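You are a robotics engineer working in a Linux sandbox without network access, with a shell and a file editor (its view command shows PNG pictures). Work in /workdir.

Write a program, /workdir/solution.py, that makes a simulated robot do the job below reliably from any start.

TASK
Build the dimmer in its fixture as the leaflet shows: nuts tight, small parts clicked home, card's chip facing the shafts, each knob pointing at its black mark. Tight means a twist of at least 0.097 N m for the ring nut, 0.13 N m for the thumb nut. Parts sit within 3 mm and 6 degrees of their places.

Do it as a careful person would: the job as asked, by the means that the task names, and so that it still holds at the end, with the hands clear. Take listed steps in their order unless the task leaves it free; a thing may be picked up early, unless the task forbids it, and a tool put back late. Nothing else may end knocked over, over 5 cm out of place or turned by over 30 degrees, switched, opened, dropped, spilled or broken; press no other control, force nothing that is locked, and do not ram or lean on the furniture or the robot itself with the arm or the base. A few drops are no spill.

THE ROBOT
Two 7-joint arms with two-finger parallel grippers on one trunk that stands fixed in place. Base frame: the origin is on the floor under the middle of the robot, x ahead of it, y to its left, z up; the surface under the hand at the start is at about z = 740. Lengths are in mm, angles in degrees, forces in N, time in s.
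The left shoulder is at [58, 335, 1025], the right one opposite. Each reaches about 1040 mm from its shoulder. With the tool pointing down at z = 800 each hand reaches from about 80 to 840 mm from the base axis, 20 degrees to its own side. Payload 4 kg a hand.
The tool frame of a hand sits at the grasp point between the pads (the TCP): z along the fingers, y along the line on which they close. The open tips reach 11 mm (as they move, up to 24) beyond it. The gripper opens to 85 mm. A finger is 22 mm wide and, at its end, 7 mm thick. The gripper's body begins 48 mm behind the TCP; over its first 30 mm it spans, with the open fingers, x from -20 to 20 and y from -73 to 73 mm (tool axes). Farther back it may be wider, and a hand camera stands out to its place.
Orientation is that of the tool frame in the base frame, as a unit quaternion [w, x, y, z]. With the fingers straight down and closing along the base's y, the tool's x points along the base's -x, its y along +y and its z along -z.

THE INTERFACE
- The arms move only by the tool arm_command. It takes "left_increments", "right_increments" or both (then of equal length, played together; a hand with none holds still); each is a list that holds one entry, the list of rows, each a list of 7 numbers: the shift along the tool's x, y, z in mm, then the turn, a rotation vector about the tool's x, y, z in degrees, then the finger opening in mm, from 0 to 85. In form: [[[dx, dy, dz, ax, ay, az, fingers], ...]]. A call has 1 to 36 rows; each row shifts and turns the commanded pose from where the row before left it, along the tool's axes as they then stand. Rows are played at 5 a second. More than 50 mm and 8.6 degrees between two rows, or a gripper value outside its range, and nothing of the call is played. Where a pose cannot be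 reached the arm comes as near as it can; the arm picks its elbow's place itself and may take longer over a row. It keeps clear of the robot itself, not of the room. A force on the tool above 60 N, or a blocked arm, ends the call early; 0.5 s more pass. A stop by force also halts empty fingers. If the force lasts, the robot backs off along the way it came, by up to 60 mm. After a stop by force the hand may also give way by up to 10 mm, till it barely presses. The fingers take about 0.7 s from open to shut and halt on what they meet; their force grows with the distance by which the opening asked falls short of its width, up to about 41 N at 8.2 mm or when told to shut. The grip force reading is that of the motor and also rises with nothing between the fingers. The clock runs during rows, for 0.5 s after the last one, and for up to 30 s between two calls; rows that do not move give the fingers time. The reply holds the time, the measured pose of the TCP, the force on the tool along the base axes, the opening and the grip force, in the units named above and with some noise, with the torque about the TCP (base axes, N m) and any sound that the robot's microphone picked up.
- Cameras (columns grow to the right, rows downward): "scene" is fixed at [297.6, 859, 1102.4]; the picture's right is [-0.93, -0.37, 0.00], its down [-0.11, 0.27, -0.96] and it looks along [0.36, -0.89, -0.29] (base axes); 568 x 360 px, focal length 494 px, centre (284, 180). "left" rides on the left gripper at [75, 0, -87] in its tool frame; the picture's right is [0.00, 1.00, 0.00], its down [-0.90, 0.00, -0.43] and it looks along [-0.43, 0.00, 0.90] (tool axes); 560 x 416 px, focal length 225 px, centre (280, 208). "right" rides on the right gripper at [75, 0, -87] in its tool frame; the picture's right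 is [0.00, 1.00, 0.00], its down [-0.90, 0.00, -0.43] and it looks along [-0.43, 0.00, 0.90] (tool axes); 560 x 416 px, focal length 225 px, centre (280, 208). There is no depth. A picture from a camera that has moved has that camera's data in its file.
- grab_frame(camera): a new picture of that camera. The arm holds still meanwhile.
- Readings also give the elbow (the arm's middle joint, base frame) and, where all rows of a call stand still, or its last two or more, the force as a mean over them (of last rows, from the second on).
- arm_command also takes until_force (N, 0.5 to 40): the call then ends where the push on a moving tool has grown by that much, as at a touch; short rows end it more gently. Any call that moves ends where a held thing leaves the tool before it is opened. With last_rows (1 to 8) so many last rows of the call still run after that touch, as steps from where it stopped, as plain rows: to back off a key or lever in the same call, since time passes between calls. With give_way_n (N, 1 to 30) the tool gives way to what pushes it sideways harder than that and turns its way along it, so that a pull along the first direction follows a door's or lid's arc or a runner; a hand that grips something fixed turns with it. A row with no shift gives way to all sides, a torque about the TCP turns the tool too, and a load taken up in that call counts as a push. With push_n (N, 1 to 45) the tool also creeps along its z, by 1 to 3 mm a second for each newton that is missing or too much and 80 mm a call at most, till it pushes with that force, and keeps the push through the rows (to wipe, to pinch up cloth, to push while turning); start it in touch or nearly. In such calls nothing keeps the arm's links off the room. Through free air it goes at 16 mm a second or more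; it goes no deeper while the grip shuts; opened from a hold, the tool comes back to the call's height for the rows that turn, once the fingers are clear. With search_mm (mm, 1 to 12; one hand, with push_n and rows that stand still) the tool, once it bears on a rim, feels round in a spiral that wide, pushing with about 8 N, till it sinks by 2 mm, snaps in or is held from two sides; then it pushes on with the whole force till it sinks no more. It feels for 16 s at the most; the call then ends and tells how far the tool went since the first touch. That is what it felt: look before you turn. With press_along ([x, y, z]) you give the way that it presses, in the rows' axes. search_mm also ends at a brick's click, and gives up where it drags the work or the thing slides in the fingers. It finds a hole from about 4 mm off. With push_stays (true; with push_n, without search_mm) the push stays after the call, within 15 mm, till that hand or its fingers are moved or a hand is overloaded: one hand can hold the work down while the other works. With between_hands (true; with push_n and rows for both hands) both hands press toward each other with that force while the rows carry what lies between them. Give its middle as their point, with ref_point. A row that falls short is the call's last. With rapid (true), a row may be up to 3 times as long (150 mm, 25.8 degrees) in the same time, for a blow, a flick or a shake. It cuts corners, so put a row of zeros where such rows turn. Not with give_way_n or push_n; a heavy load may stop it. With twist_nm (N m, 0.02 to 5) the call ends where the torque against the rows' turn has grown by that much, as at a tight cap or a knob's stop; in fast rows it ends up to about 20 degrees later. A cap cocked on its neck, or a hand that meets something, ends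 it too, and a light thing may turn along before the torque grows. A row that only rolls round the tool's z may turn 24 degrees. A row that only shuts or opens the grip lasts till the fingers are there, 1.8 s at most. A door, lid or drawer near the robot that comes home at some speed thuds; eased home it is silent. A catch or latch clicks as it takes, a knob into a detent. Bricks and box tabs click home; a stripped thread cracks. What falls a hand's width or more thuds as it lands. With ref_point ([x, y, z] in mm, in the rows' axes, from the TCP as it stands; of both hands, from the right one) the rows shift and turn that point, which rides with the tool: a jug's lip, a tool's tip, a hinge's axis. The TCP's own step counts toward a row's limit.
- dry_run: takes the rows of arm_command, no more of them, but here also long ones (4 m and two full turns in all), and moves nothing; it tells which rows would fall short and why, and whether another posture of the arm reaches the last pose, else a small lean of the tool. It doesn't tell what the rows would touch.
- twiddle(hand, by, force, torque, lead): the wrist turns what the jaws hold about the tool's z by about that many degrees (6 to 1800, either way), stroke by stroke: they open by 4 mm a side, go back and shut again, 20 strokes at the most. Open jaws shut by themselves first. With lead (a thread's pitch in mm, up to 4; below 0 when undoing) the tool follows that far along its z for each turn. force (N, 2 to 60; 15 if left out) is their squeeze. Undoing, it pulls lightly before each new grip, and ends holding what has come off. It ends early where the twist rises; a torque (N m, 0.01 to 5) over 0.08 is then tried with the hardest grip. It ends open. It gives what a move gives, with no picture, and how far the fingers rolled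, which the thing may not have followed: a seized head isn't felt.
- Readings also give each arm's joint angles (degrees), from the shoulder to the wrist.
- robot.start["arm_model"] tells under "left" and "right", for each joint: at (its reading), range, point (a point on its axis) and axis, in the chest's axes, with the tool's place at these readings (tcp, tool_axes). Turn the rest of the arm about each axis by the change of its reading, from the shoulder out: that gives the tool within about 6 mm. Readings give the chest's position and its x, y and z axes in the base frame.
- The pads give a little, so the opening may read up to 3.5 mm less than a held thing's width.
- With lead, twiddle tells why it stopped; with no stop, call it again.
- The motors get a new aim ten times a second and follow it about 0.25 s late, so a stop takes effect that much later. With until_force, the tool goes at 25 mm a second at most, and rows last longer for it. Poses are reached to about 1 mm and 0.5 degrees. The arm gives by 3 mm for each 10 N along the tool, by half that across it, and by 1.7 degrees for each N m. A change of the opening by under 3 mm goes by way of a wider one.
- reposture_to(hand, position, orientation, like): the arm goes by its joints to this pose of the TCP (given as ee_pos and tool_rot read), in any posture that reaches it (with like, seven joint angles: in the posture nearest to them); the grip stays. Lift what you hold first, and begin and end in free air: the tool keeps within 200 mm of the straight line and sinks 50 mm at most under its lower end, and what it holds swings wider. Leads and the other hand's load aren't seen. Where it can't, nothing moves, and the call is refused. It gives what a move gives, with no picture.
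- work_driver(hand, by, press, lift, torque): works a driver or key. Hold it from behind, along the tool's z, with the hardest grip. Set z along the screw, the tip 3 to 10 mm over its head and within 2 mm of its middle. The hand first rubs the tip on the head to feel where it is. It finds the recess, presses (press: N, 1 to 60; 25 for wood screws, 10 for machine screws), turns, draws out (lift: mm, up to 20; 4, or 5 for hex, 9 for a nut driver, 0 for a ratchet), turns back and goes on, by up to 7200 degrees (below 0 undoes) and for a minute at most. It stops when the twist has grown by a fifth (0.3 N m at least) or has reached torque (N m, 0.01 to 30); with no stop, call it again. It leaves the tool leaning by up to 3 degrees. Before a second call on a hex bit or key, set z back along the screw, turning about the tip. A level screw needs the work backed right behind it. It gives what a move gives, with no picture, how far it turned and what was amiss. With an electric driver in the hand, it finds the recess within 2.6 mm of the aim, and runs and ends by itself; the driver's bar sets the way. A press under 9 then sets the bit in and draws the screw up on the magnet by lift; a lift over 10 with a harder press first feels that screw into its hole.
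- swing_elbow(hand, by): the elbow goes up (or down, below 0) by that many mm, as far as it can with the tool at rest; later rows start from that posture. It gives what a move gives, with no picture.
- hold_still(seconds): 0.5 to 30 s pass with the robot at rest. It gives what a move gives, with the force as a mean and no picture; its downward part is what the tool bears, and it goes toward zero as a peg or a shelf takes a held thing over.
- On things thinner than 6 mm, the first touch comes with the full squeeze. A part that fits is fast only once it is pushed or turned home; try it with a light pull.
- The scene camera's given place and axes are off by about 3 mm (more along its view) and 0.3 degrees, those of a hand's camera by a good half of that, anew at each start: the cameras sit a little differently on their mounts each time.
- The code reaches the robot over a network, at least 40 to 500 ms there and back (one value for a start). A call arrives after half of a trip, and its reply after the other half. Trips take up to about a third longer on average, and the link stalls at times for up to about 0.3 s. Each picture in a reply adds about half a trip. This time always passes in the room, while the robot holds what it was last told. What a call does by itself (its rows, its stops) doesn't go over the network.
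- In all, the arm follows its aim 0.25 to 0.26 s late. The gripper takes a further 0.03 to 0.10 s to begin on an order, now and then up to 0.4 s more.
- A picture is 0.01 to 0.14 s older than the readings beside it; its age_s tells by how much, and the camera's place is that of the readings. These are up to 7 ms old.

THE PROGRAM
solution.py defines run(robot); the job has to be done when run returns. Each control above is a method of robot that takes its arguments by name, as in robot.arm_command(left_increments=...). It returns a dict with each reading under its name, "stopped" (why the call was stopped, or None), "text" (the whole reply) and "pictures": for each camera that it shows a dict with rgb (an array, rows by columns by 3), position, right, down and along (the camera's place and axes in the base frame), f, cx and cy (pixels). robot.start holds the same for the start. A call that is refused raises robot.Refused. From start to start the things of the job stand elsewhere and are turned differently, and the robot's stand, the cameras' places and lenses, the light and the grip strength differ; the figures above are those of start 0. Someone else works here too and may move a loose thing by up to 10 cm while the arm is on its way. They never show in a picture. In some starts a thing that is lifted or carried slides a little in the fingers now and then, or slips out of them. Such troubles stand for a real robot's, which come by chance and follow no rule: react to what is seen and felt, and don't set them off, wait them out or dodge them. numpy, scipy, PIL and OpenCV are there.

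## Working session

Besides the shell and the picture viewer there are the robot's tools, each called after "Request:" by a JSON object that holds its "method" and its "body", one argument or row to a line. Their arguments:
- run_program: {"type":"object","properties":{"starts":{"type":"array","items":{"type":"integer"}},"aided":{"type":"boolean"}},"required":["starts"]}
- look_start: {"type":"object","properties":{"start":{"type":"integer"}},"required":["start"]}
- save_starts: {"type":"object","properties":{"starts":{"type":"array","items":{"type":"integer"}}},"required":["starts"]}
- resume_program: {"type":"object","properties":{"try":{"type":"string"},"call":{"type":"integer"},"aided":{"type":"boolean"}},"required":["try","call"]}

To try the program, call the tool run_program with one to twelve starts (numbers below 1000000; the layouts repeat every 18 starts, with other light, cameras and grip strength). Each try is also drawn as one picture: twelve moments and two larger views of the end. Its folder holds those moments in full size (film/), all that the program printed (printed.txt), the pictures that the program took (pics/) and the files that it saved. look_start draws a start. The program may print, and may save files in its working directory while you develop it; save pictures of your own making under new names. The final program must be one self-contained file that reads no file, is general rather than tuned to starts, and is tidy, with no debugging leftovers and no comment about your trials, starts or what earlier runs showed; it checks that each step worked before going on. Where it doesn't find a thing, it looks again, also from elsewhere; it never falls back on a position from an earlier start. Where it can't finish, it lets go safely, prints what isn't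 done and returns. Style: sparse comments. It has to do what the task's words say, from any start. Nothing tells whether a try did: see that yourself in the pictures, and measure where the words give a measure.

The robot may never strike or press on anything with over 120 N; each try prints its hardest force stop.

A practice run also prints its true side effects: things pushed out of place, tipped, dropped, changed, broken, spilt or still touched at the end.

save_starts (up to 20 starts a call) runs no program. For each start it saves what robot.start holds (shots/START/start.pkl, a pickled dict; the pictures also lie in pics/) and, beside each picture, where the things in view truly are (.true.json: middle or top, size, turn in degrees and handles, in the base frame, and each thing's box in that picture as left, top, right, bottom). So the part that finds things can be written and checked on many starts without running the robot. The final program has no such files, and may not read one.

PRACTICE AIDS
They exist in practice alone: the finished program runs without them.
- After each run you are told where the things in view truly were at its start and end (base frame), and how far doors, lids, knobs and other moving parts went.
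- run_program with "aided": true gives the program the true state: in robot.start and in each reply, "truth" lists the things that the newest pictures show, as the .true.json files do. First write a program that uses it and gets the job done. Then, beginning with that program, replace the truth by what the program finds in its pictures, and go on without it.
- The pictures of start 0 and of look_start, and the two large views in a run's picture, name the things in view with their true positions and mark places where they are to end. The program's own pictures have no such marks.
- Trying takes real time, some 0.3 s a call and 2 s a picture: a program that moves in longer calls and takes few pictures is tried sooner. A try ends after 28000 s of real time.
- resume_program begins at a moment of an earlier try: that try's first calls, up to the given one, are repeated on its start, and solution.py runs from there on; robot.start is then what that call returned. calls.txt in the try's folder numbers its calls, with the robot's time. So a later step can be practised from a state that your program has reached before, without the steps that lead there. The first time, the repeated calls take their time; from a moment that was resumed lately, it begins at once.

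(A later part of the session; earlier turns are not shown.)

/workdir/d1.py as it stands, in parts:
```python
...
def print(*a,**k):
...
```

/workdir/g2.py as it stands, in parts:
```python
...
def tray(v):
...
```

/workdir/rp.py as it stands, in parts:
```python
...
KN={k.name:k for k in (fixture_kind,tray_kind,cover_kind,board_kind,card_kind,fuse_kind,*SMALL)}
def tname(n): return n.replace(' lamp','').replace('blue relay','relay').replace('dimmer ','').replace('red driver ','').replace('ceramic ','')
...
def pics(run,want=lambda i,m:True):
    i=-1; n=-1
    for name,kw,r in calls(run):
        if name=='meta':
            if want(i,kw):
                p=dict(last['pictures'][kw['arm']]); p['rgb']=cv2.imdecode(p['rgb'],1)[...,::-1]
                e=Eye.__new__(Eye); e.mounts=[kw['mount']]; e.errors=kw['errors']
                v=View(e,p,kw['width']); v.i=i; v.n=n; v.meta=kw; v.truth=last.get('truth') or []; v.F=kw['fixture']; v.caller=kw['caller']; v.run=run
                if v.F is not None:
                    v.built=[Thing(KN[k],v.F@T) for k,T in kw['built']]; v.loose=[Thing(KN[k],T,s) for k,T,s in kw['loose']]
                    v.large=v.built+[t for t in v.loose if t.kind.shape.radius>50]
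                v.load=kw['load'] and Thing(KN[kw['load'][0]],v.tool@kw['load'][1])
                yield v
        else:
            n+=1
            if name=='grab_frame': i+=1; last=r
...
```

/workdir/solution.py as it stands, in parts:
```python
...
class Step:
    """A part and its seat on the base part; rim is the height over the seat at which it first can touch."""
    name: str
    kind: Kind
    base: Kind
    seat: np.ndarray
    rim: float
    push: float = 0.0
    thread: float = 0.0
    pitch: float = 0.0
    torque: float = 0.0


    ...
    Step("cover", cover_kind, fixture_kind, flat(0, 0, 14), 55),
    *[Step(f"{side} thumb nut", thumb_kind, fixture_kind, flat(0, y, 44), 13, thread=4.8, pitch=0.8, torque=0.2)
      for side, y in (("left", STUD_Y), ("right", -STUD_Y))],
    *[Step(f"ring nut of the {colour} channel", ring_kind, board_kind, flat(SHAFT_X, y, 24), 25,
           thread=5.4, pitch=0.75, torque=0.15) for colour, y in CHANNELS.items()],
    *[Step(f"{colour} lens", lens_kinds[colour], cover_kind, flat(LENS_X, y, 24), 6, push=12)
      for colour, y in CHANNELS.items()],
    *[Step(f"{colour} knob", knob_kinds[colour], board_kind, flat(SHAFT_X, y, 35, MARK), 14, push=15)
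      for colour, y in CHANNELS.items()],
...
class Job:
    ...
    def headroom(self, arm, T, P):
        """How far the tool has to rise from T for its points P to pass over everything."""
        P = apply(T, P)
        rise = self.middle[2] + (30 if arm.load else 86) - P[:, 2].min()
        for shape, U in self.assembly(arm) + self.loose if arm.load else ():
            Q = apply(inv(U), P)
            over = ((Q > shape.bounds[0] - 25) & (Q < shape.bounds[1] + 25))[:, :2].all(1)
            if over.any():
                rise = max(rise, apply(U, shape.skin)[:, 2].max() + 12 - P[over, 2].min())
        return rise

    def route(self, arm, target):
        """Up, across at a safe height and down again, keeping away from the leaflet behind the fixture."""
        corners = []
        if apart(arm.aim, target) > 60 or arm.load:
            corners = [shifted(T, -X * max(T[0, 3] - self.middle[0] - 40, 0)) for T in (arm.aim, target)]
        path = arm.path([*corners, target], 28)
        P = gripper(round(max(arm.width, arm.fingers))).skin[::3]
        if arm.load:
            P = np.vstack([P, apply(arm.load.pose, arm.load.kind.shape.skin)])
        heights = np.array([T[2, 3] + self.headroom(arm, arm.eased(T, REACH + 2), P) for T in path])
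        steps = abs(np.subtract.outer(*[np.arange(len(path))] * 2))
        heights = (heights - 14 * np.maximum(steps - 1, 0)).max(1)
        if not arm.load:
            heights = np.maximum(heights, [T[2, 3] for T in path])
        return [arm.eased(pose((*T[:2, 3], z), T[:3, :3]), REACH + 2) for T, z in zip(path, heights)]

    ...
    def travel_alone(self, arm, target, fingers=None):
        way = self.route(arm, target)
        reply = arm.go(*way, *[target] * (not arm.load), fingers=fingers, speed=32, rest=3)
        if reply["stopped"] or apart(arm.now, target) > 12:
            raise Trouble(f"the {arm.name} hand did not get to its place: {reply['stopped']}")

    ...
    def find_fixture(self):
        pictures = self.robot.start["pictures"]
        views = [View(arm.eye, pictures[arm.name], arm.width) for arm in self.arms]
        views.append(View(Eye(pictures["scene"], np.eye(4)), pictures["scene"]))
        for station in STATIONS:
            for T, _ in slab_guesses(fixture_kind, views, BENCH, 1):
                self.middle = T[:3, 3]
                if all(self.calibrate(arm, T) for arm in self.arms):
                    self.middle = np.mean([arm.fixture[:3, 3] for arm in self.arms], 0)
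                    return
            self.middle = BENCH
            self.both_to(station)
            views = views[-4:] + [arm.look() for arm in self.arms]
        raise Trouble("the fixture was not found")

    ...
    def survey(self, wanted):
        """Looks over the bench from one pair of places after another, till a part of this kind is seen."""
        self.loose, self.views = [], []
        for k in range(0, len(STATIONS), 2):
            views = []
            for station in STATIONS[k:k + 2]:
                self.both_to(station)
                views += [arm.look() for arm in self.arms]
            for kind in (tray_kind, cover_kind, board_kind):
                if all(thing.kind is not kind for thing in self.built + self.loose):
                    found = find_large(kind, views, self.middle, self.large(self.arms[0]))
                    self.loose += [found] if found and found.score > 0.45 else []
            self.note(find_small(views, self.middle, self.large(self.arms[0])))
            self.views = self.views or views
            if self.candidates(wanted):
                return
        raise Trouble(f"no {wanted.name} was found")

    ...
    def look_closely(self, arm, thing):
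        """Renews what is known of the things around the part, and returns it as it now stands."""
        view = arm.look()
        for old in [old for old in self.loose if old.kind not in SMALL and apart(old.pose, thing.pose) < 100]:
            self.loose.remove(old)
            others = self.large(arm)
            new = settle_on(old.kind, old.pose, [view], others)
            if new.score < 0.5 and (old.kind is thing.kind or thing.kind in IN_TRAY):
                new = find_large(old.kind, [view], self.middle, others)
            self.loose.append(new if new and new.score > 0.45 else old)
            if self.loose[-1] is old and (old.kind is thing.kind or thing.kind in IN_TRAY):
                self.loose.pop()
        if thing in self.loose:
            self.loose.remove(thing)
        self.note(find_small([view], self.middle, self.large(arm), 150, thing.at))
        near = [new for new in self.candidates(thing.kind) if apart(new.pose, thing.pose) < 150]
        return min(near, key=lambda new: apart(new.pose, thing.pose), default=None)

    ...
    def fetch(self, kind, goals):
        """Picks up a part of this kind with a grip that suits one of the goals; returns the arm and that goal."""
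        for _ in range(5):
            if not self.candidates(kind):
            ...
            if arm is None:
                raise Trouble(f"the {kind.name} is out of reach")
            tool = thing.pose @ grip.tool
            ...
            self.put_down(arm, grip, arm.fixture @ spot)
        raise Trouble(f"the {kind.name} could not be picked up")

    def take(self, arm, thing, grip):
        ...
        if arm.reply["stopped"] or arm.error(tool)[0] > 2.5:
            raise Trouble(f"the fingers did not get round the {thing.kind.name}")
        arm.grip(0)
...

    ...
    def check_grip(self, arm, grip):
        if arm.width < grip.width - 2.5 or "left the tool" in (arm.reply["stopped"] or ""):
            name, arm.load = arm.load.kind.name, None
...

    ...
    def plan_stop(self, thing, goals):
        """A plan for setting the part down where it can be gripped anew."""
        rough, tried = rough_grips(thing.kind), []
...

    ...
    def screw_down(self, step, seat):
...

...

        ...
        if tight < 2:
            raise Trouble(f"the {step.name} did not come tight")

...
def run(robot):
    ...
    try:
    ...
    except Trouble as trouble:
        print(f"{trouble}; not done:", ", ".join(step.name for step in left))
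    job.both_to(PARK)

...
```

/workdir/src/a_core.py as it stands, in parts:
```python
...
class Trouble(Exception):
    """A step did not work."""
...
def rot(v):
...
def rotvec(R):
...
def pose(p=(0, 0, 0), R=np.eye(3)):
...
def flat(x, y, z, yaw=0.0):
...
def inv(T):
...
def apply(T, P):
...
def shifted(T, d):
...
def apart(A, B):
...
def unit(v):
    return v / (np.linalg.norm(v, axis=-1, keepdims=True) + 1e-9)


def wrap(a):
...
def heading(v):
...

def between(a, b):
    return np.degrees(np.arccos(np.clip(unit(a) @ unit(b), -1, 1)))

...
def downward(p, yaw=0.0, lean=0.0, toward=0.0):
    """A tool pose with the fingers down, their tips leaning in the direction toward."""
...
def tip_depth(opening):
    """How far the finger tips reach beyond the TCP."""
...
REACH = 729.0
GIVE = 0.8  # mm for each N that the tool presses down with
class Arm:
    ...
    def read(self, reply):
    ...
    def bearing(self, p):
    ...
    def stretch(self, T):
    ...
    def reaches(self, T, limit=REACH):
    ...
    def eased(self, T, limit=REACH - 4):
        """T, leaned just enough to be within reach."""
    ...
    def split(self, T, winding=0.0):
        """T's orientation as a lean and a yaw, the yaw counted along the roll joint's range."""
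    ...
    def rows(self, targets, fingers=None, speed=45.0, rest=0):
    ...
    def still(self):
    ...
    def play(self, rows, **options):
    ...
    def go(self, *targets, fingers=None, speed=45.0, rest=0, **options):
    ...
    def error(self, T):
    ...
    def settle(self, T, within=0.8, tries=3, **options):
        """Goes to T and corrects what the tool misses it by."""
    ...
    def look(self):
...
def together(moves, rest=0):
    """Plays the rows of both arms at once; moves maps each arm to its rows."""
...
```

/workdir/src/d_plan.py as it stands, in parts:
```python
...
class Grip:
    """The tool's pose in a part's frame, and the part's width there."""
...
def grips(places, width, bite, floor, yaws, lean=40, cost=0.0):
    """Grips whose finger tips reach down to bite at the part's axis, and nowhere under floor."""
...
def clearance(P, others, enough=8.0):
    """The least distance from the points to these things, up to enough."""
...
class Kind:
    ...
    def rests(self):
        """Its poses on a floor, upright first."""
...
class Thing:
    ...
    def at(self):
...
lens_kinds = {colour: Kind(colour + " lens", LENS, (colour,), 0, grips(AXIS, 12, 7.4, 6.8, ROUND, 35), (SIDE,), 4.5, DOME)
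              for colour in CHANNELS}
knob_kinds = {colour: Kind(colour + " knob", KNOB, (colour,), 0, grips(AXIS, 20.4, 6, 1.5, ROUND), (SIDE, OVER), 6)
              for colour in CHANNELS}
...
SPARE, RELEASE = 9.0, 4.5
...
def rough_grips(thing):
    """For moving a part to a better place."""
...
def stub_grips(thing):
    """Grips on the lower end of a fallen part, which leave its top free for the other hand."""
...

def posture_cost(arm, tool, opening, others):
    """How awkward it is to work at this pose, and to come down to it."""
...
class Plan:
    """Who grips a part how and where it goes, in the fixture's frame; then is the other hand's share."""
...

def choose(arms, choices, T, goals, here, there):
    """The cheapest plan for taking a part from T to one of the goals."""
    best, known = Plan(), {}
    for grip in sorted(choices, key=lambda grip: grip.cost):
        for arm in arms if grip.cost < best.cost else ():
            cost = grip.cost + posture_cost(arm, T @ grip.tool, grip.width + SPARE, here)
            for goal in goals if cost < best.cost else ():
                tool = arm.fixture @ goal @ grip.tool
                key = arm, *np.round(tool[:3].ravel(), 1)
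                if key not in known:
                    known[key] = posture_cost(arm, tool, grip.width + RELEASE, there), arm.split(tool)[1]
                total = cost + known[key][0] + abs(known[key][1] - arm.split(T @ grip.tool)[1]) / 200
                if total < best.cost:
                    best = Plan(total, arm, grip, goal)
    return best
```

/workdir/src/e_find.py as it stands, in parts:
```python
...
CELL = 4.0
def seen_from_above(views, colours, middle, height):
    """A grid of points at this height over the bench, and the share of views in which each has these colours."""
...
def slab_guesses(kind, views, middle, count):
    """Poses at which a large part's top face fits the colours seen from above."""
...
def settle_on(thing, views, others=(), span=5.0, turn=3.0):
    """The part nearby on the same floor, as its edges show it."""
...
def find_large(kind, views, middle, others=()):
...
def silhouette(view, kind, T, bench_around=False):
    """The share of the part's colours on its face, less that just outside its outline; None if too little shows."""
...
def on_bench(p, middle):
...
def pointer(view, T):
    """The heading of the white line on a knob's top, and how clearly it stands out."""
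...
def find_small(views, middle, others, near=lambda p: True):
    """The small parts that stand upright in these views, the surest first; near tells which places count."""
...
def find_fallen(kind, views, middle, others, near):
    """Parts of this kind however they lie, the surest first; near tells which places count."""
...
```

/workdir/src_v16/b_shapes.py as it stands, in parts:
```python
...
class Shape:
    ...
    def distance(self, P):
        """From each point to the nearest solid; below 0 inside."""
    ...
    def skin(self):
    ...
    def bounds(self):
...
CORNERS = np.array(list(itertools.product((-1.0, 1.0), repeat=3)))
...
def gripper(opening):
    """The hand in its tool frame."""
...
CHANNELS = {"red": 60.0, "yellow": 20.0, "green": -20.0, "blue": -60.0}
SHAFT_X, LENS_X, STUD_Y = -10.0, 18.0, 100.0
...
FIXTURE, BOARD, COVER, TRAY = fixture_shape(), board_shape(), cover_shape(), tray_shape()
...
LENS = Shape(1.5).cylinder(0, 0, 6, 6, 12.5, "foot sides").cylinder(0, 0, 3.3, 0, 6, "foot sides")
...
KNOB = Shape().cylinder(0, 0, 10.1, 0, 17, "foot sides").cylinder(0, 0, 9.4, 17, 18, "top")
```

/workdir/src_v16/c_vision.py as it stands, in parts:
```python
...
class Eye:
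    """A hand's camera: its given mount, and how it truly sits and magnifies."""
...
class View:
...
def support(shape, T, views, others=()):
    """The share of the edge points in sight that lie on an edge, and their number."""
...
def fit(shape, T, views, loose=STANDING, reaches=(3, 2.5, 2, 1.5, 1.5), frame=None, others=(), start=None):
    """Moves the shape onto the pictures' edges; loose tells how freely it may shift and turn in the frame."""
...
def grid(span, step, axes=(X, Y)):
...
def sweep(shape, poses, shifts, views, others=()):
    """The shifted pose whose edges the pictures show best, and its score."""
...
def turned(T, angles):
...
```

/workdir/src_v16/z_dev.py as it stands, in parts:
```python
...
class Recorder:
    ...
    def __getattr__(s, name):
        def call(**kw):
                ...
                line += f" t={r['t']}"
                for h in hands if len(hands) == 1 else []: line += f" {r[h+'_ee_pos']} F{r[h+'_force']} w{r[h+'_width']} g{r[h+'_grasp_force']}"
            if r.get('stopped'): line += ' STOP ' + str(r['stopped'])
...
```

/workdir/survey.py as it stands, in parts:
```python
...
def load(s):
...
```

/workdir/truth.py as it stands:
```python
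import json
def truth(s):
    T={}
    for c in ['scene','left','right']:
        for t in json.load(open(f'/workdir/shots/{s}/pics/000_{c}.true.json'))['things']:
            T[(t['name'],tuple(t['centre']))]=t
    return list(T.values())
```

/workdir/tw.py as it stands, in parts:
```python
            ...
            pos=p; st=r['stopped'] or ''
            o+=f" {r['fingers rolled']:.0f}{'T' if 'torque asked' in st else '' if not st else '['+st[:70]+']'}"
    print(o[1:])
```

```bash
cd /workdir && cat > src/f_job.py <<'E'


# ---------------------------------------------------------------- the job

@dataclasses.dataclass
class Step:
    """A part and its seat on the base part; rim is the height over the seat at which it first can touch."""
    name: str
    kind: Kind
    base: Kind
    seat: np.ndarray
    rim: float
    push: float = 0.0
    thread: float = 0.0
    pitch: float = 0.0
    torque: float = 0.0


MARK = 135.0
STEPS = [
    Step("board", board_kind, fixture_kind, flat(0, 0, 20), 7),
    Step("relay", relay_kind, board_kind, flat(13, 40, 2.5), 4.5, push=18),
    Step("card", card_kind, board_kind, flat(13, 0, 2), 5.3, push=14),
    Step("fuse", fuse_kind, board_kind, flat(13, -40.6, 9.5), 6.5, push=26),
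    Step("cover", cover_kind, fixture_kind, flat(0, 0, 14), 55),
    *[Step(f"{side} thumb nut", thumb_kind, fixture_kind, flat(0, y, 44), 13, thread=4.8, pitch=0.8, torque=0.13)
      for side, y in (("left", STUD_Y), ("right", -STUD_Y))],
    *[Step(f"ring nut of the {colour} channel", ring_kind, board_kind, flat(SHAFT_X, y, 24), 25,
           thread=5.4, pitch=0.9, torque=0.097) for colour, y in CHANNELS.items()],
    *[Step(f"{colour} lens", lens_kinds[colour], cover_kind, flat(LENS_X, y, 24), 6, push=12)
      for colour, y in CHANNELS.items()],
    *[Step(f"{colour} knob", knob_kinds[colour], board_kind, flat(SHAFT_X, y, 35, MARK), 14, push=15)
      for colour, y in CHANNELS.items()],
]
IN_TRAY = {card_kind: flat(25, 45, 4), fuse_kind: flat(24.5, -45, 15.3)}
# Places to look from, beside the fixture: x, y outward, height, yaw, lean.
STATIONS = [(-50, 215, 160, 10, 0), (50, 215, 150, 179, 25), (-95, 125, 160, -15, 0), (70, 335, 150, 170, 25),
            (-75, 345, 160, 35, 0), (70, 125, 150, 190, 30)]
FIXTURE_VIEWS = [(30, 50, 95, 0, 30), (20, 50, 110, 0, 0), (-10, 40, 110, 90, 0), (-30, 50, 110, 179, 12)]
PARK = (-120, 400, 160, 170, 0)
BENCH = np.array([600.0, 0.0, 740.0])


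def clicked(reply):
    return "heard" in reply["text"] and any(word in reply["text"] for word in ("snap", "click"))


def top(thing):
    return apply(thing.pose, thing.kind.shape.skin)[:, 2].max()


class Job:
    def __init__(self, robot):
        self.robot = robot
        self.arms = [Arm(robot, name) for name in ("left", "right")]
        self.middle = BENCH
        self.built, self.loose, self.views = [Thing(fixture_kind, np.eye(4))], [], []
        self.emptied, self.dismissed = set(), []
        self.placed, self.home, self.rolled = False, False, 0.0

    # ------------------------------------------------------------ moving

    def assembly(self, arm):
        return [Thing(thing.kind, arm.fixture @ thing.pose) for thing in self.built]

    def other(self, arm):
        return self.arms[arm is self.arms[0]]

    def handiest(self, T):
        """The arm to work at this pose in the fixture's frame, and the place as that arm has it."""
        def cost(arm):
            tool = downward(apply(arm.fixture, T[:3, 3]) + Z * 25)
            return max(arm.stretch(tool), 715) + apart(arm.now, tool) / 100

        arm = min(self.arms, key=cost)
        return arm, apply(arm.fixture, T[:3, 3])

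    def station(self, arm, x, y, height, yaw, lean):
        return arm.eased(downward(self.middle + (x, y * arm.side, height), yaw * arm.side, lean))

    def headroom(self, arm, T, P):
        """How far the tool has to rise from T for its points P to pass over everything."""
        P = apply(T, P)
        least = 86 if not arm.load else 24 if any(thing.kind is cover_kind for thing in self.built) else 34
        rise = self.middle[2] + least - P[:, 2].min()
        for thing in self.assembly(arm) + self.loose if arm.load else ():
            Q, (low, high) = apply(inv(thing.ground), P), thing.kind.shape.bounds
            over = ((Q > low - 22) & (Q < high + 22))[:, :2].all(1)
            if over.any():
                rise = max(rise, top(thing) + 12 - P[over, 2].min())
        return rise

    def route(self, arm, target):
        """Up, across at a safe height and down again, keeping away from the leaflet behind the fixture."""
        corners = []
        if apart(arm.aim, target) > 60:
            corners = [shifted(T, -X * max(T[0, 3] - self.middle[0] - 40, 0)) for T in (arm.aim, target)]
        path = arm.path([*corners, target], 17 if arm.load else 28)
        P = gripper(round(max(arm.width, arm.fingers))).skin[::3]
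        if arm.load:
            P = np.vstack([P, apply(arm.load.pose, arm.load.kind.shape.skin)])
        heights = np.array([T[2, 3] + self.headroom(arm, arm.eased(T, REACH + 2), P) for T in path])
        steps = abs(np.subtract.outer(*[np.arange(len(path))] * 2))
        heights = (heights - 12 * np.maximum(steps - 1, 0)).max(1)
        if not arm.load:
            heights = np.maximum(heights, [T[2, 3] for T in path])
        return [arm.eased(pose((*T[:2, 3], z), T[:3, :3]), REACH + 2) for T, z in zip(path, heights)]

    def travel(self, arm, target, fingers=None):
        """Takes the tool to the target, or with a load to a place above it; the other hand keeps away."""
        other = self.other(arm)
        if apart(other.now, self.station(other, *PARK)) > 40:
            self.travel_alone(other, self.station(other, *PARK))
        self.travel_alone(arm, target, fingers)

    def travel_alone(self, arm, target, fingers=None):
        way = self.route(arm, target)
        reply = arm.go(*way, *[target] * (not arm.load), fingers=fingers, speed=21 if arm.load else 32, rest=3)
        self.check_grip(arm)
        if reply["stopped"] or apart(arm.now, target) > 12:
            raise Trouble(f"the {arm.name} hand did not get to its place: {reply['stopped']}")

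    def both_to(self, station):
        moves = {}
        for arm in self.arms:
            target = self.station(arm, *station)
            moves[arm] = arm.rows(self.route(arm, target) + [target], 85)
        together(moves, rest=3)

    # ------------------------------------------------------------ looking

    def find_fixture(self):
        pictures = self.robot.start["pictures"]
        views = [View(arm.eye, pictures[arm.name], arm.width) for arm in self.arms]
        views.append(View(Eye(pictures["scene"], np.eye(4)), pictures["scene"]))
        for station in STATIONS:
            for T, _ in slab_guesses(fixture_kind, views, BENCH, 1):
                self.middle = T[:3, 3]
                if all(self.calibrate(arm, T) for arm in self.arms):
                    self.middle = np.mean([arm.fixture[:3, 3] for arm in self.arms], 0)
                    return
            self.middle = BENCH
            self.both_to(station)
            views = views[-4:] + [arm.look() for arm in self.arms]
        raise Trouble("the fixture was not found")

    def calibrate(self, arm, T):
        views = []
        for station in FIXTURE_VIEWS:
            self.travel(arm, self.station(arm, *station))
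            views.append(arm.look())
        arm.eye.errors = np.zeros(7)
        arm.fixture = calibrate(arm.eye, sweep(FIXTURE, turned(T, range(-4, 5, 2)), grid(10, 1.5), views)[0], views)
        return support(FIXTURE, arm.fixture, views)[0] > 0.55

    def large(self, arm):
        return self.assembly(arm) + [thing for thing in self.loose if thing.kind.large]

    def survey(self, wanted):
        """Looks over the bench from one pair of places after another, till a part of this kind is seen."""
        self.loose, self.views, seen = [], [], []
        for k in range(0, len(STATIONS), 2):
            views = []
            for station in STATIONS[k:k + 2]:
                self.both_to(station)
                views += [arm.look() for arm in self.arms]
            for kind in (tray_kind, cover_kind, board_kind):
                if all(thing.kind is not kind for thing in self.built + self.loose):
                    found = find_large(kind, views, self.middle, self.large(self.arms[0]))
                    self.loose += [found] if found and found.score > 0.45 else []
            self.note(find_small(views, self.middle, self.large(self.arms[0])))
            self.views, seen = self.views or views, seen + views
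            if not self.candidates(wanted) and not wanted.large:
                self.note(self.fallen(wanted, seen, lambda p: on_bench(p, self.middle)))
            if self.candidates(wanted):
                return
        self.emptied, self.dismissed = set(), []
        raise Trouble(f"no {wanted.name} was found")

    def fallen(self, kind, views, near):
        """Parts of this kind in any position, where nothing else is known to stand."""
        arm = self.arms[0]
        taken = [thing for thing in self.assembly(arm) + self.loose if not thing.kind.large and thing.score > 0.75]

        def vacant(p):
            return near(p) and clearance(p[None], taken) > 3

        return find_fallen(kind, views, self.middle, self.large(arm), vacant)

    def note(self, things):
        self.loose = [old for old in self.loose if old.kind.large
                      or all(apart(old.ground, new.ground) > 12 for new in things)] + things

    def candidates(self, kind):
        if kind in IN_TRAY and kind not in self.emptied:
            return [Thing(kind, thing.pose @ IN_TRAY[kind]) for thing in self.loose if thing.kind is tray_kind]
        return [thing for thing in self.loose if thing.kind is kind and thing.score > 0.5
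                and all(apart(thing.pose, T) > 20 for T in self.dismissed)]

    def look_round(self, arm, p, height=75):
        """Pictures of the place p from up to three sides."""
        for yaw in (180, 110, 250):
            tool = arm.eased(downward(p + Z * height, arm.bearing(p) + yaw))
            self.travel(arm, arm.eased(shifted(tool, unit(tool[:3, 0] * (1, 1, 0)) * -25)), 85)
            yield arm.look()

    def look_closely(self, arm, thing):
        """Renews what is known of the things around the part, and returns it as it now stands."""
        kind, view = thing.kind, arm.look()
        in_tray = kind in IN_TRAY and kind not in self.emptied
        for old in [old for old in self.loose if old.kind.large and apart(old.pose, thing.pose) < 100]:
            self.loose.remove(old)
            needed = old.kind is (tray_kind if in_tray else kind)
            new = settle_on(old, [view], self.large(arm))
            if new.score < 0.5 and needed:
                new = find_large(old.kind, [view], self.middle, self.large(arm))
            self.loose += [new] if new and new.score > 0.45 else [] if needed else [old]
        self.loose = [other for other in self.loose if other is not thing]

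        def near(p):
            return np.linalg.norm(p[:2] - thing.at[:2]) < 150

        def nearest():
            found = [new for new in self.candidates(kind) if near(new.at)]
            return min(found, key=lambda new: apart(new.pose, thing.pose), default=None)

        self.note(find_small([view], self.middle, self.large(arm), near))
        seen = nearest()
        if in_tray and seen and kind is card_kind and (silhouette(view, kind, seen.pose) or 0) < 0.3:
            self.emptied.add(kind)
            in_tray = seen = None
        if not in_tray and not kind.large and (seen is None or seen.score < 0.7 or thing.fall):
            self.loose = [other for other in self.loose if other is not seen]
            self.note(self.fallen(kind, [view, *self.look_round(arm, (seen or thing).at)], near))
            seen = nearest()
        return seen

    # ------------------------------------------------------------ planning

    def around(self, thing):
        return self.assembly(self.arms[0]) + [other for other in self.loose if other is not thing]

    def meeting(self, taker, hold):
        """The part's pose for a handover: both hands lean alike, each from its own side, above everything."""
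        half = between(hold.tool[:3, 2], -Z) / 2
        ways = [rot(X * -half * taker.side) @ Z, rot(X * half * taker.side) @ -Z]
        R = Rotation.align_vectors(ways, [Z, hold.tool[:3, 2]])[0].as_matrix()
        low = apply(pose(R=R) @ hold.tool, gripper(round(hold.width)).skin)[:, 2].min()
        return pose((np.clip(self.middle[0] - 110, 480, 560), self.middle[1], self.middle[2] + 90 - low), R)

    def plan(self, thing, goals, before=None):
        """How to bring the part to one of the goals; one that lies goes from hand to hand."""
        kind, here, fixed = thing.kind, self.around(before or thing), self.assembly(self.arms[0])
        if not thing.lies:
            return choose(self.arms, kind.grips, thing.pose, goals, here, fixed)
        best = Plan()
        for giver, hold in itertools.product(self.arms, stub_grips(thing)):
            taker, opening = self.other(giver), hold.width + SPARE
            T = self.meeting(taker, hold)
            cost = hold.cost + posture_cost(giver, thing.pose @ hold.tool, opening, here)
            if cost < best.cost and giver.reaches(T @ hold.tool):
                then = choose([taker], high_grips(kind, hold), T, goals if kind is card_kind else [inv(
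                    taker.fixture) @ flat(*T[:3, 3], yaw) for yaw in range(0, 360, 90)],
                    [(gripper(round(hold.width)), T @ hold.tool)], fixed)
                if cost + then.cost < best.cost:
                    best = Plan(cost + then.cost, giver, hold, T, then)
        return best

    def free_spots(self, thing):
        """Level poses on the bench at which the survey showed nothing but bench, the handiest first."""
        low, high = thing.kind.shape.bounds if thing.kind.large else np.outer((-1, 1), (22, 22, 0))
        P = np.array(list(itertools.product(np.arange(low[0] - 16, high[0] + 20, 8),
                                            np.arange(low[1] - 16, high[1] + 20, 8), [0])))
        cells, share = seen_from_above(self.views, ("bench",), self.middle, 0)
        free = (share > 0.3) | (thing.kind.shape.distance(apply(inv(thing.pose), cells.reshape(-1, 3))) < 6).reshape(
            share.shape)
        spots = []
        for x, y, yaw in itertools.product(range(-180, 161, 20), range(-400, 381, 20), range(0, 180, 15)):
            T = flat(*self.middle + (x, y, 0), yaw)
            i, j = np.rint((apply(T, P) - cells[0, 0])[:, :2].T / CELL).astype(int)
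            if free[i.clip(0, free.shape[0] - 1), j.clip(0, free.shape[1] - 1)].all():
                spots += turned(T, (0, 180))
        spots.sort(key=lambda T: apart(T, thing.pose) + 5 * max(
            min(np.linalg.norm((T[:3, 3] - arm.shoulder)[:2]) for arm in self.arms) - 640, 0))
        kept = []
        for T in spots:
            if len(kept) < 60 and all(apart(T, U) > 50 or between(T[:3, 0], U[:3, 0]) > 25 for U in kept):
                kept.append(T)
                yield T

    def plan_stop(self, thing, goals):
        """A plan for setting the part down where it can be gripped anew."""
        rough, here, best = rough_grips(thing), self.around(thing), Plan()
        fall = thing.fall if thing.lies else 0
        for tried, spot in enumerate(self.free_spots(thing)):
            there = Thing(thing.kind, spot @ thing.kind.rests[fall], fall=fall)
            if self.plan(there, goals, thing).cost < 18:
                plan = choose(self.arms, rough, thing.pose, [inv(self.arms[0].fixture) @ there.pose], here, here)
                best = min(best, plan, key=lambda plan: plan.cost)
            if best.cost < 12 + tried / 2:
                break
        return best

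    # ------------------------------------------------------------ fetching

    def fetch(self, kind, goals):
        """Picks up a part of this kind with a grip that suits one of the goals; returns that plan."""
        for _ in range(9):
            if not self.candidates(kind):
                self.survey(kind)
            thing = min(self.candidates(kind), key=lambda thing: apart(thing.pose, self.arms[0].fixture @ goals[0])
                        - 2000 * min(thing.score, 0.7) + 500 * thing.lies)
            plan = direct = self.plan(thing, goals)
            if plan.cost > 25 and (kind not in IN_TRAY or kind in self.emptied):
                plan = min(plan, self.plan_stop(thing, goals), key=lambda plan: plan.cost)
            if plan.arm is None:
                self.dismissed.append(thing.pose)
                raise Trouble(f"the {kind.name} is out of reach")
            arm, seen = plan.arm, self.approach(plan, thing)
            if seen is None:
                continue
            self.take(arm, seen, plan.grip)
            if plan.then:
                arm = self.hand_over(plan)
            if plan is direct and (not plan.then or kind is card_kind):
                return plan.then or plan
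            if plan.then:
                self.set_aside(arm)
            else:
                self.put_down(arm, arm.fixture @ plan.goal, seen.fall if seen.lies else 0)
        raise Trouble(f"the {kind.name} could not be picked up")

    def approach(self, plan, thing):
        """Hovers over the part and returns it as it now stands, unless that calls for another plan."""
        arm, kind, tool = plan.arm, thing.kind, thing.pose @ plan.grip.tool
        up = max(42, self.middle[2] + 56 + tip_depth(plan.grip.width) - tool[2, 3])
        hover, opening = arm.eased(shifted(tool, Z * up)), min(plan.grip.width + 24, 85)
        self.travel(arm, hover, opening)
        seen = self.look_closely(arm, thing)
        if seen is None:
            self.dismissed += [thing.pose] * (thing.score < 0.7)
            return None
        if not seen.fall and (kind.period == 180 or not kind.period and kind.shape is not KNOB):
            turn = wrap(heading(thing.pose[:3, 0]) - heading(seen.pose[:3, 0]))
            seen.pose = turned(seen.pose, [180 * round(turn / 180) if kind.period else turn])[0]
        if apart(seen.ground, thing.ground) > 12 or np.linalg.norm(rotvec(inv(thing.pose) @ seen.pose)) > 15:
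            return None
        if arm.error(hover)[0] > 5:
            self.travel(arm, hover, opening)
        return seen

    def grasp(self, arm, thing, grip, way=Z):
        """Comes in against the direction way and shuts the fingers on the part."""
        tool, opening = thing.pose @ grip.tool, grip.width + SPARE
        tips = apply(tool, Z * tip_depth(grip.width)) @ way - 11 * abs(tool[:3, 0] @ way)
        clear = min((apply(thing.pose, thing.kind.shape.skin) @ way).max() - tips + 4, (arm.at - tool[:3, 3]) @ way)
        arm.go(arm.eased(shifted(tool, way * clear), REACH + 2), fingers=opening, speed=5, rest=3, until_force=6)
        if not arm.reply["stopped"]:
            arm.settle(tool, 0.9, 2, speed=5, until_force=5)
        if arm.error(tool)[0] > 2.5:
            raise Trouble(f"the fingers did not get round the {thing.kind.name}")
        arm.grip(0)
        slack = {fuse_kind: 1.2, cover_kind: 5}.get(thing.kind, 2)
        if not grip.width - min(slack, 2.5) < arm.width < grip.width + slack:
            width = arm.width
            arm.grip(max(opening, width + RELEASE))
            raise Trouble(f"the fingers closed to {width} mm on the {thing.kind.name}")
        miss = apply(inv(arm.now), tool[:3, 3]) * (1, 0, 1)
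        arm.load, arm.held = Thing(thing.kind, pose(miss) @ inv(grip.tool)), arm.width

    def take(self, arm, thing, grip):
        self.emptied.add(thing.kind)
        self.grasp(arm, thing, grip)
        self.loose = [other for other in self.loose if other is not thing]
        arm.go(shifted(arm.aim, Z * 12), speed=4)
        self.check_grip(arm)

    def check_grip(self, arm):
        if arm.load and (arm.width < arm.held - 2.5 or "left the tool" in (arm.reply["stopped"] or "")):
            raise Trouble(f"the {arm.load.kind.name} slipped in the fingers or out of them")

    def hand_over(self, plan):
        giver, taker, grip = plan.arm, plan.then.arm, plan.then.grip
        self.travel(giver, plan.goal @ inv(giver.load.pose))
        giver.settle(plan.goal @ inv(giver.load.pose), speed=15)
        self.check_grip(giver)
        thing = Thing(giver.load.kind, giver.now @ giver.load.pose)
        self.travel_alone(taker, shifted(thing.pose @ grip.tool, thing.pose[:3, 2] * 50), grip.width + SPARE)
        self.grasp(taker, thing, grip, thing.pose[:3, 2])
        self.let_go(giver, 50, -giver.now[:3, 2])
        self.check_grip(taker)
        return taker

    def set_aside(self, arm):
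        """Puts the held part down on a free piece of bench; the card goes back into the tray."""
        thing = Thing(arm.load.kind, arm.now @ arm.load.pose)
        others = self.around(None)
        for spot in self.free_spots(thing):
            T = spot @ thing.rest
            if posture_cost(arm, T @ inv(arm.load.pose), arm.held + SPARE, others) < 4:
                return self.put_down(arm, T)
        raise Trouble(f"there is no free place for the {thing.kind.name}")

    def put_down(self, arm, T, fall=0):
        tool = T @ inv(arm.load.pose)
        self.travel(arm, tool)
        arm.go(shifted(tool, Z * 14), speed=5, until_force=4)
        if not arm.reply["stopped"]:
            arm.go(shifted(tool, -Z * 10), speed=1.5, until_force=3)
        self.loose.append(Thing(arm.load.kind, T, fall=fall))
        self.let_go(arm)

    def let_go(self, arm, far=45, way=Z):
        arm.load = None
        arm.grip(min(arm.width + RELEASE, 85))
        arm.go(shifted(arm.aim, way * 6), arm.eased(shifted(arm.aim, way * far), REACH + 2), speed=10, rest=3)

    # ------------------------------------------------------------ fitting

    def see_load(self, arm):
        """Finds out whether the part has slid in the fingers."""
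        view = arm.look()
        kind, T = arm.load.kind, view.tool @ arm.load.pose
        frame = flat(*apply(view.tool, Z * 18), heading(np.cross(view.tool[:3, 1], Z)))
        tipped = [frame @ pose(R=rot(Y * a)) @ inv(frame) @ T for a in (range(-8, 9) if kind.large else [0])]
        U = sweep(kind.shape, tipped, -np.outer(np.arange(0, 12 if kind.large else 6, 0.5), Z), [view])[0]
        U = fit(kind.shape, T, [view], (1, 0, 4, 0, 3, 0.5) if kind.large else (0.3, 0, 4, 0, 0, 0), frame=frame, start=U)
        gain = support(kind.shape, U, [view])[0] - support(kind.shape, T, [view])[0]
        if kind.large and gain > -0.05 or kind is not fuse_kind and gain > 0.15 and T[2, 3] - U[2, 3] > 2.5:
            arm.load.pose = inv(view.tool) @ U

    def insert(self, arm, step, seat):
        """Brings the held part onto its seat, a nut onto its thread, the fuse into the mouth of its clips."""
        self.travel(arm, seat @ inv(arm.load.pose))
        for attempt, aside in enumerate((0, 0, 1.5, -1.5, 3, -3) if step.kind is fuse_kind else (0, 0, 0)):
            arm.settle(arm.eased(shifted(seat @ inv(arm.load.pose), Z * (step.rim + 9)), REACH + 2), 1.5, 2,
                       speed=5, until_force=5)
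            self.check_grip(arm)
            self.see_load(arm)
            tool = shifted(seat, X * aside) @ inv(arm.load.pose)
            arm.settle(arm.eased(shifted(tool, Z * (step.rim + 3)), REACH + 4), 0.6, 3, speed=3)
            if step.rim > 40:
                arm.go(shifted(tool, Z * 30), speed=4, until_force=4, rest=2)
            self.home = clicked(arm.go(shifted(tool, -Z * 2.5), speed=1.5, until_force=4))
            self.check_grip(arm)
            sunk = tool[2, 3] + step.thread + (5.3 if step.kind is fuse_kind else 1.5)
            if not self.home and arm.at[2] > sunk and step.kind is not fuse_kind:
                self.home = clicked(arm.play([arm.still()] * 3, push_n=step.push or 9, search_mm=2.5 + 1.5 * attempt,
                                             press_along=[float(v) for v in -arm.now[2, :3]]))
                self.check_grip(arm)
            if self.home or arm.at[2] < sunk:
                return
            arm.go(shifted(arm.aim, Z * (tool[2, 3] + step.rim + 4 - arm.aim[2, 3])), speed=4)
        raise Trouble(f"the {step.name} did not go into its place")

    def place(self, step):
        kind, seat = step.kind, next(thing for thing in self.built if thing.kind is step.base).pose @ step.seat
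        plan = self.fetch(kind, turned(seat, range(0, 360, 360 if kind.shape is KNOB else kind.period or 15)))
        arm, seat = plan.arm, plan.arm.fixture @ plan.goal
        self.insert(arm, step, seat)
        self.let_go(arm)
        if kind.large:
            view, others = arm.look(), self.assembly(arm)
            seat = fit(kind.shape, seat, [view], (0.5, 0.5, 0, 0, 0, 0.3), others=others)
            if support(kind.shape, seat, [view], others)[0] < 0.45:
                raise Trouble(f"the {step.name} does not sit as it should")
        self.built.append(Thing(kind, inv(arm.fixture) @ seat))
        self.placed, self.rolled = True, 0.0

    def missing(self, step):
        self.built.pop()
        self.placed = False
        return Trouble(f"the {step.name} is not in its place")

    def press_home(self, step):
        """Presses on the part with the shut finger tips."""
        arm, p = self.handiest(self.built[-1].pose)
        tool = arm.over(p + Z * step.kind.shape.bounds[1][2], 180, 0)
        self.travel(arm, arm.eased(shifted(tool, Z * 45)), 0)
        arm.settle(shifted(tool, Z * 10), speed=5, until_force=5)
        heard = clicked(arm.go(shifted(tool, -Z * 2.5), speed=1.5, until_force=3))
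        if arm.reply["stopped"] and not heard:
            heard = clicked(arm.go(shifted(tool, -Z * (GIVE * step.push + 3)), speed=1.5, until_force=step.push))
        self.home = heard or abs(arm.at[2] - tool[2, 3]) < 1.5
        arm.go(shifted(arm.aim, Z * 8), speed=4)
        arm.go(arm.eased(shifted(tool, Z * 45), REACH + 2), fingers=40, speed=10, rest=3)

    def shows_part(self):
        """Whether the last part's colour is seen in its place, if need be from several sides."""
        thing = self.built[-1]
        arm, p = self.handiest(thing.pose)
        shares = (silhouette(view, thing.kind, arm.fixture @ thing.pose) or 0
                  for view in itertools.chain([arm.look()], self.look_round(arm, p, 90)))
        return any(share > (0.15 if thing.kind.shape is LENS else 0.35) for share in shares)

    def screw_down(self, step):
        """Turns a nut till the twist has twice risen to well over the least that is asked."""
        arm, p = self.handiest(self.built[-1].pose)
        width, yaw, tight = step.kind.grips[0].width, arm.bearing(p) + 255, 0
        p = p + Z * (2.5 if step.kind is ring_kind else 4.5)
        self.travel(arm, arm.eased(arm.over(p + Z * 45, yaw, width)), width + SPARE)
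        for stroke in range(10):
            up = max(step.thread - step.pitch * self.rolled / 360, 1.0)
            arm.settle(arm.over(p + Z * up, yaw, width), 0.7, 3, fingers=width + SPARE, speed=5, until_force=5)
            if arm.reply["stopped"]:
                raise Trouble(f"the fingers did not get round the {step.name}")
            if not stroke:
                squeeze = arm.grip(0)[arm.name + "_grasp_force"]
                if abs(arm.width - width) > 2:
                    raise self.missing(step)
                arm.grip(width + SPARE)
            early = tight and self.rolled < 0.7 * 360 * step.thread / step.pitch
            turn = -150 if early else 60 if tight else 900
            reply = arm.read(self.robot.twiddle(hand=arm.name, by=turn, lead=step.pitch * np.sign(turn).item(),
                                                torque=step.torque * float(np.clip(squeeze / 18, 1.25, 1.5))))
            arm.aim, arm.fingers = arm.now, min(arm.width, 85)
            self.rolled += abs(reply["fingers rolled"]) * np.sign(turn)
            stiff = any(words in (reply["stopped"] or "") for words in ("torque asked", "too hard"))
            tight = tight + 1 if stiff and not early else 0
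            if tight > 1:
                return self.let_go(arm)
        raise Trouble(f"the {step.name} did not come tight")

    def do(self, step):
        if not self.placed:
            self.place(step)
        if step.thread:
            self.screw_down(step)
        elif step.push:
            if not self.home:
                self.press_home(step)
            if not self.shows_part():
                raise self.missing(step)
            if not self.home:
                raise Trouble(f"the {step.name} did not click home")
        self.placed, self.dismissed = False, []

    def aim_knob(self, knob):
        """Reads where a fitted knob points, and turns it to its mark if it is off."""
        for _ in range(4):
            arm, p = self.handiest(knob.pose)
            T = arm.fixture @ knob.pose
            angle, clearly = max((pointer(view, T) for view in itertools.islice(self.look_round(arm, p, 70), 1)),
                                 key=lambda reading: reading[1])
            off = wrap(angle - heading(T[:3, 0]))
            if clearly > 0.2 and abs(off) < 3:
                return
            others = [thing for thing in self.assembly(arm) if thing.kind is not knob.kind]
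            thing = Thing(knob.kind, turned(T, [off])[0])
            plan = choose([arm], knob.kind.grips, thing.pose, [knob.pose], others, others)
            if clearly < 0.2 or plan.arm is None:
                break
            self.travel(arm, arm.eased(shifted(thing.pose @ plan.grip.tool, Z * 42)), plan.grip.width + SPARE)
            self.grasp(arm, thing, plan.grip)
            about = arm.aim @ inv(thing.pose @ plan.grip.tool) @ thing.pose
            arm.go(*[U @ inv(about) @ arm.aim for U in turned(about, np.linspace(0, -off, int(abs(off) / 3) + 2)[1:])],
                   rest=3, twist_nm=0.15)
            self.let_go(arm)
        raise Trouble(f"the {knob.kind.name} does not point at its mark")

    # ------------------------------------------------------------ recovering

    def back_off(self):
        """Puts down what a hand still holds, and raises the hands."""
        for arm in self.arms:
            if arm.load and arm.width < 1.2:
                arm.load = None
        for arm in sorted(self.arms, key=lambda arm: arm.load is not None):
            if arm.load:
                arm.held = arm.width
                arm.go(arm.eased(shifted(arm.aim, Z * 5), REACH + 2), speed=4)
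                self.set_aside(arm)
            elif arm.at[2] < self.middle[2] + 110 or self.other(arm).load:
                self.let_go(arm, 35, -arm.now[:3, 2] if self.other(arm).load else Z)
        self.loose = []

    def persist(self, name, action, *arguments):
        """Tries an action a few times, backing off after each failure."""
        for attempt in range(6):
            try:
                if attempt:
                    self.back_off()
                return action(*arguments)
            except (Trouble, self.robot.Refused) as trouble:
                print(f"{name}: {trouble}")
        raise Trouble(f"gave up on the {name}")


def run(robot):
    job, left = Job(robot), list(STEPS)
    try:
        job.persist("fixture", job.find_fixture)
        while left:
            job.persist(left[0].name, job.do, left[0])
            left.pop(0)
        for knob in job.built[-len(CHANNELS):]:
            job.persist(knob.kind.name, job.aim_knob, knob)
    except Trouble as trouble:
        print(f"{trouble}; not done:", ", ".join(step.name for step in left) or "turning the knobs to their marks")
        job.back_off()
    job.both_to(PARK)
E
python - <<'E'
p='/workdir/src/d_plan.py'; s=open(p).read()
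s=s.replace('''def posture_cost(''','''def high_grips(kind, hold):
    """Grips that stay above the stub in the other hand; those that shut the same way as that hand come first."""
    found = []
    for grip in kind.grips:
        if kind is card_kind or grip.cost == 0:
            low = apply(grip.tool, gripper(round(grip.width)).boxes[0, :3] + CORNERS * (11, 0, 19))[:, 2].min()
            theirs = kind.stub if hold.tool[2, 2] < 0.5 else kind.stub + 0.5
            across = 1 - abs(grip.tool[:3, 1] @ hold.tool[:3, 1])
            found.append(Grip(shifted(grip.tool, Z * max(theirs + 2.2 - low, 0)), grip.width, grip.cost + 3 * across))
    return found


def posture_cost(''')
open(p,'w').write(s)
E
cat > t15.py <<'E'
from rp import *
from truth import truth
for s in [int(a) for a in sys.argv[1:]] or range(18):
    st=pickle.load(open(f'shots/{s}/start.pkl','rb'))
    class Rb: start=st
    arms=[Arm(Rb,h) for h in ('left','right')]; tr=truth(s)
    c=[t for t in tr if t['name']=='red driver card'][0]['centre']; F=flat(c[0]-24,c[1]+225,740)
    for a in arms: a.fixture=F
    loose=[]
    for t in tr:
        k=KN[tname(t['name'])]; z=t['foot_top_z'][0]+3*(k is fuse_kind)
        loose.append(Thing(k,flat(*t['centre'][:2],z,t['yaw']+(-135 if k.shape is KNOB else 90))))
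    fixed=[(FIXTURE,F),(TRAY,F@flat(0,-270,0))]; out=[]; t0=time.time()
    B=[(BOARD,F@flat(0,0,20))]; C=B+[(COVER,F@flat(0,0,14))]+[(KNOB,F@flat(-10,y,55)) for y in ()]
    for th in loose:
        k=th.kind; y=CHANNELS.get(k.name.split()[0],20)
        goal,there={'board':(flat(0,0,20),[]),'cover':(flat(0,0,14),B),'relay':(flat(13,40,22.5),B),'card':(flat(13,0,22),B),'fuse':(flat(13,-40.6,29.5),B),'thumb':(flat(0,100,44),C),'ring':(flat(-10,20,44),C),'lens':(flat(18,y,38),C),'knob':(flat(-10,y,55,135),C+[(KNOB,F@flat(-10,y+40,55))])}[[w for w in k.name.split() if w not in CHANNELS][0]]
        goals=turned(goal,range(0,360,k.period or 15) if k.shape is not KNOB else (0,))
        p=choose(arms,k.grips,th.pose,goals,[o for o in loose if o is not th]+fixed,there+fixed)
        if p.cost>11: out.append(f"{k.name}:{p.cost:.0f}"+(f"{p.arm.name[0]}p{between(p.grip.tool[:3,2],-Z):.0f}" if p.arm else 'NONE'))
    print(s,F[:2,3],round(time.time()-t0,1),out)
E
python t15.py
```

```text
Still running in the background as job /tmp/bash_jobs.1000/33978273cc19 (pid 5130).
```

```bash
cat /tmp/bash_jobs.1000/33978273cc19/stdout /tmp/bash_jobs.1000/33978273cc19/stderr; top -bn1 | head -12
```

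```text
top - 00:32:59 up  5:50,  0 users,  load average: 1.26, 1.00, 0.59
Tasks: 76 total, 2 running, 74 sleep, 0 d-sleep, 0 stopped, 0 zombie
%Cpu(s): 48.8 us,  7.0 sy,  0.0 ni, 41.9 id,  0.0 wa,  0.0 hi,  0.0 si,  2.3 st 
MiB Mem :   3987.3 total,   3573.6 free,    418.9 used,    219.0 buff/cache     
MiB Swap:      0.0 total,      0.0 free,      0.0 used.   3568.3 avail Mem 

  PID USER      PR  NI    VIRT    RES    SHR S  %CPU  %MEM     TIME+ COMMAND
 5135 agent     20   0  497000 109324  44760 R  96.8   2.7   9:59.79 python3.13
 5266 agent     20   0    8484   5600   3344 R   4.8   0.1   0:00.02 top
    1 root      10 -10   67756  13300   9632 S   0.0   0.3   2:32.11 process_a+
    2 root      20   0       0      0      0 S   0.0   0.0   0:00.00 kthreadd
    3 root      20   0       0      0      0 S   0.0   0.0   0:00.00 pool_work+
```

```bash
kill -- -$(cat /tmp/bash_jobs.1000/33978273cc19/pid); cd /workdir && timeout 200 python -u -m cProfile -s cumtime t15.py 0 2>&1 | head -32 | cut -c1-150; python -c "
from lib import *
print(len(gripper(20).skin),len(FIXTURE.skin),len(BOARD.skin),len(COVER.skin))"
```

```text
0 [640. -10.] 78.1 ['cover:60NONE', 'relay:60rp15', 'card:14rp0']
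         26097413 function calls (26082657 primitive calls) in 80.092 seconds

   Ordered by: cumulative time

   ncalls  tottime  percall  cumtime  percall filename:lineno(function)
    392/1    0.011    0.000   80.097   80.097 {built-in method builtins.exec}
        1    0.004    0.004   80.097   80.097 t15.py:1(<module>)
       16    2.196    0.137   78.035    4.877 d_plan.py:204(choose)
    45007    1.690    0.000   52.407    0.001 a_core.py:159(split)
    55380    5.740    0.000   44.108    0.001 a_core.py:128(wrist_angles)
   211287   10.083    0.000   29.120    0.000 numeric.py:1556(cross)
     8456    0.244    0.000   22.496    0.003 d_plan.py:184(posture_cost)
   633861    4.597    0.000   17.005    0.000 numeric.py:1482(moveaxis)
   469077    4.657    0.000   14.077    0.000 a_core.py:54(unit)
    45007    0.436    0.000   12.719    0.000 a_core.py:75(swing)
     4896    0.554    0.000   12.364    0.003 d_plan.py:35(room)
   615970    6.310    0.000   12.219    0.000 _linalg.py:2623(norm)
     9784    1.739    0.000   10.210    0.001 d_plan.py:24(clearance)
  1267722    6.906    0.000   10.135    0.000 numeric.py:1420(normalize_axis_tuple)
   100389    1.868    0.000    9.799    0.000 a_core.py:71(between)
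   566178    6.267    0.000    6.267    0.000 {method 'reduce' of 'numpy.ufunc' objects}
    11672    2.188    0.000    5.560    0.000 b_shapes.py:81(distance)
     7342    0.043    0.000    4.671    0.001 a_core.py:139(reaches)
       56    0.007    0.000    3.576    0.064 __init__.py:1(<module>)
   111059    0.538    0.000    3.288    0.000 a_core.py:20(rot)
   149070    0.296    0.000    2.781    0.000 fromnumeric.py:51(_wrapfunc)
   111059    2.635    0.000    2.635    0.000 {Rodrigues}
   107307    0.548    0.000    2.606    0.000 fromnumeric.py:2241(clip)
    474/2    0.008    0.000    2.033    1.017 <frozen importlib._bootstrap>:1349(_find_and_load)
    473/2    0.004    0.000    2.033    1.016 <frozen importlib._bootstrap>:1304(_find_and_load_unlocked)
    452/2    0.004    0.000    2.033    1.016 <frozen importlib._bootstrap>:911(_load_unlocked)
1148 780 792 212
```

```bash
cd /workdir && python - <<'E'
p='/workdir/src/d_plan.py'; s=open(p).read()
a=s.index("def choose(")
s=s[:a]+'''def choose(arms, choices, T, goals, here, there):
    """The cheapest plan for taking a part from T to one of the goals."""
    best, known = Plan(), {}
    for grip, arm in itertools.product(sorted(choices, key=lambda grip: grip.cost), arms):
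        if grip.cost >= best.cost:
            break
        cost = grip.cost + posture_cost(arm, T @ grip.tool, grip.width + SPARE, here)
        if cost < best.cost:
            yaw = arm.split(T @ grip.tool)[1]
            for goal, tool in zip(goals, arm.fixture @ np.array(goals) @ grip.tool):
                key = arm, (tool.round(1) + 0).tobytes()
                if key not in known:
                    known[key] = posture_cost(arm, tool, grip.width + RELEASE, there), arm.split(tool)[1]
                total = cost + known[key][0] + abs(known[key][1] - yaw) / 200
                if total < best.cost:
                    best = Plan(total, arm, grip, goal)
    return best
'''
open(p,'w').write(s)
p='/workdir/src/a_core.py'; s=open(p).read()
s=s.replace('''def between(a, b):''','''def cross(a, b):
    return a[..., [1, 2, 0]] * b[..., [2, 0, 1]] - a[..., [2, 0, 1]] * b[..., [1, 2, 0]]


def between(a, b):''')
s=s.replace("return v / (np.linalg.norm(v, axis=-1, keepdims=True) + 1e-9)","return v / (np.sqrt((v * v).sum(-1, keepdims=True)) + 1e-9)")
open(p,'w').write(s)
E
sed -i 's/np\.cross(/cross(/g' src/[a-f]*.py; timeout 500 python -u t15.py
```

```text
0 [640. -10.] 19.8 ['cover:60NONE', 'relay:60rp15', 'card:14rp0']
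1 [640. -10.] 18.2 ['relay:47rp5', 'card:14rp0']
2 [640. -60.] 16.3 ['card:14rp0', 'red lens:13rp20']
3 [740. -10.] 17.6 ['cover:60NONE', 'relay:51lp10', 'card:60NONE', 'fuse:53rp5', 'red lens:12rp15', 'yellow lens:12rp15', 'green lens:11rp10']
4 [690. -10.] 17.0 ['cover:60NONE', 'card:14rp0', 'red lens:11rp10']
5 [690. -10.] 16.5 ['board:60NONE', 'card:14rp0', 'yellow lens:14rp25']
6 [690. -60.] 17.3 ['cover:60NONE', 'card:14rp0']
7 [640.  40.] 13.3 ['card:14rp0']
8 [640.  40.] 20.2 ['cover:21lp30', 'card:14rp0']
9 [590. -10.] 19.3 ['card:14rp0']
10 [640. -60.] 19.0 ['card:14rp0']
11 [690.  40.] 14.1 ['cover:60NONE', 'relay:60NONE', 'card:60NONE', 'red lens:14rp25']
12 [590.  40.] 14.2 ['card:14rp0']
13 [540.  40.] 16.4 ['card:14rp0']
14 [640.  40.] 15.0 ['card:14rp0']
15 [ 590. -110.] 18.7 ['card:14rp0']
16 [590. -60.] 15.0 ['card:14rp0']
17 [640.  40.] 13.9 ['card:14rp0', 'red lens:12rp10']
```

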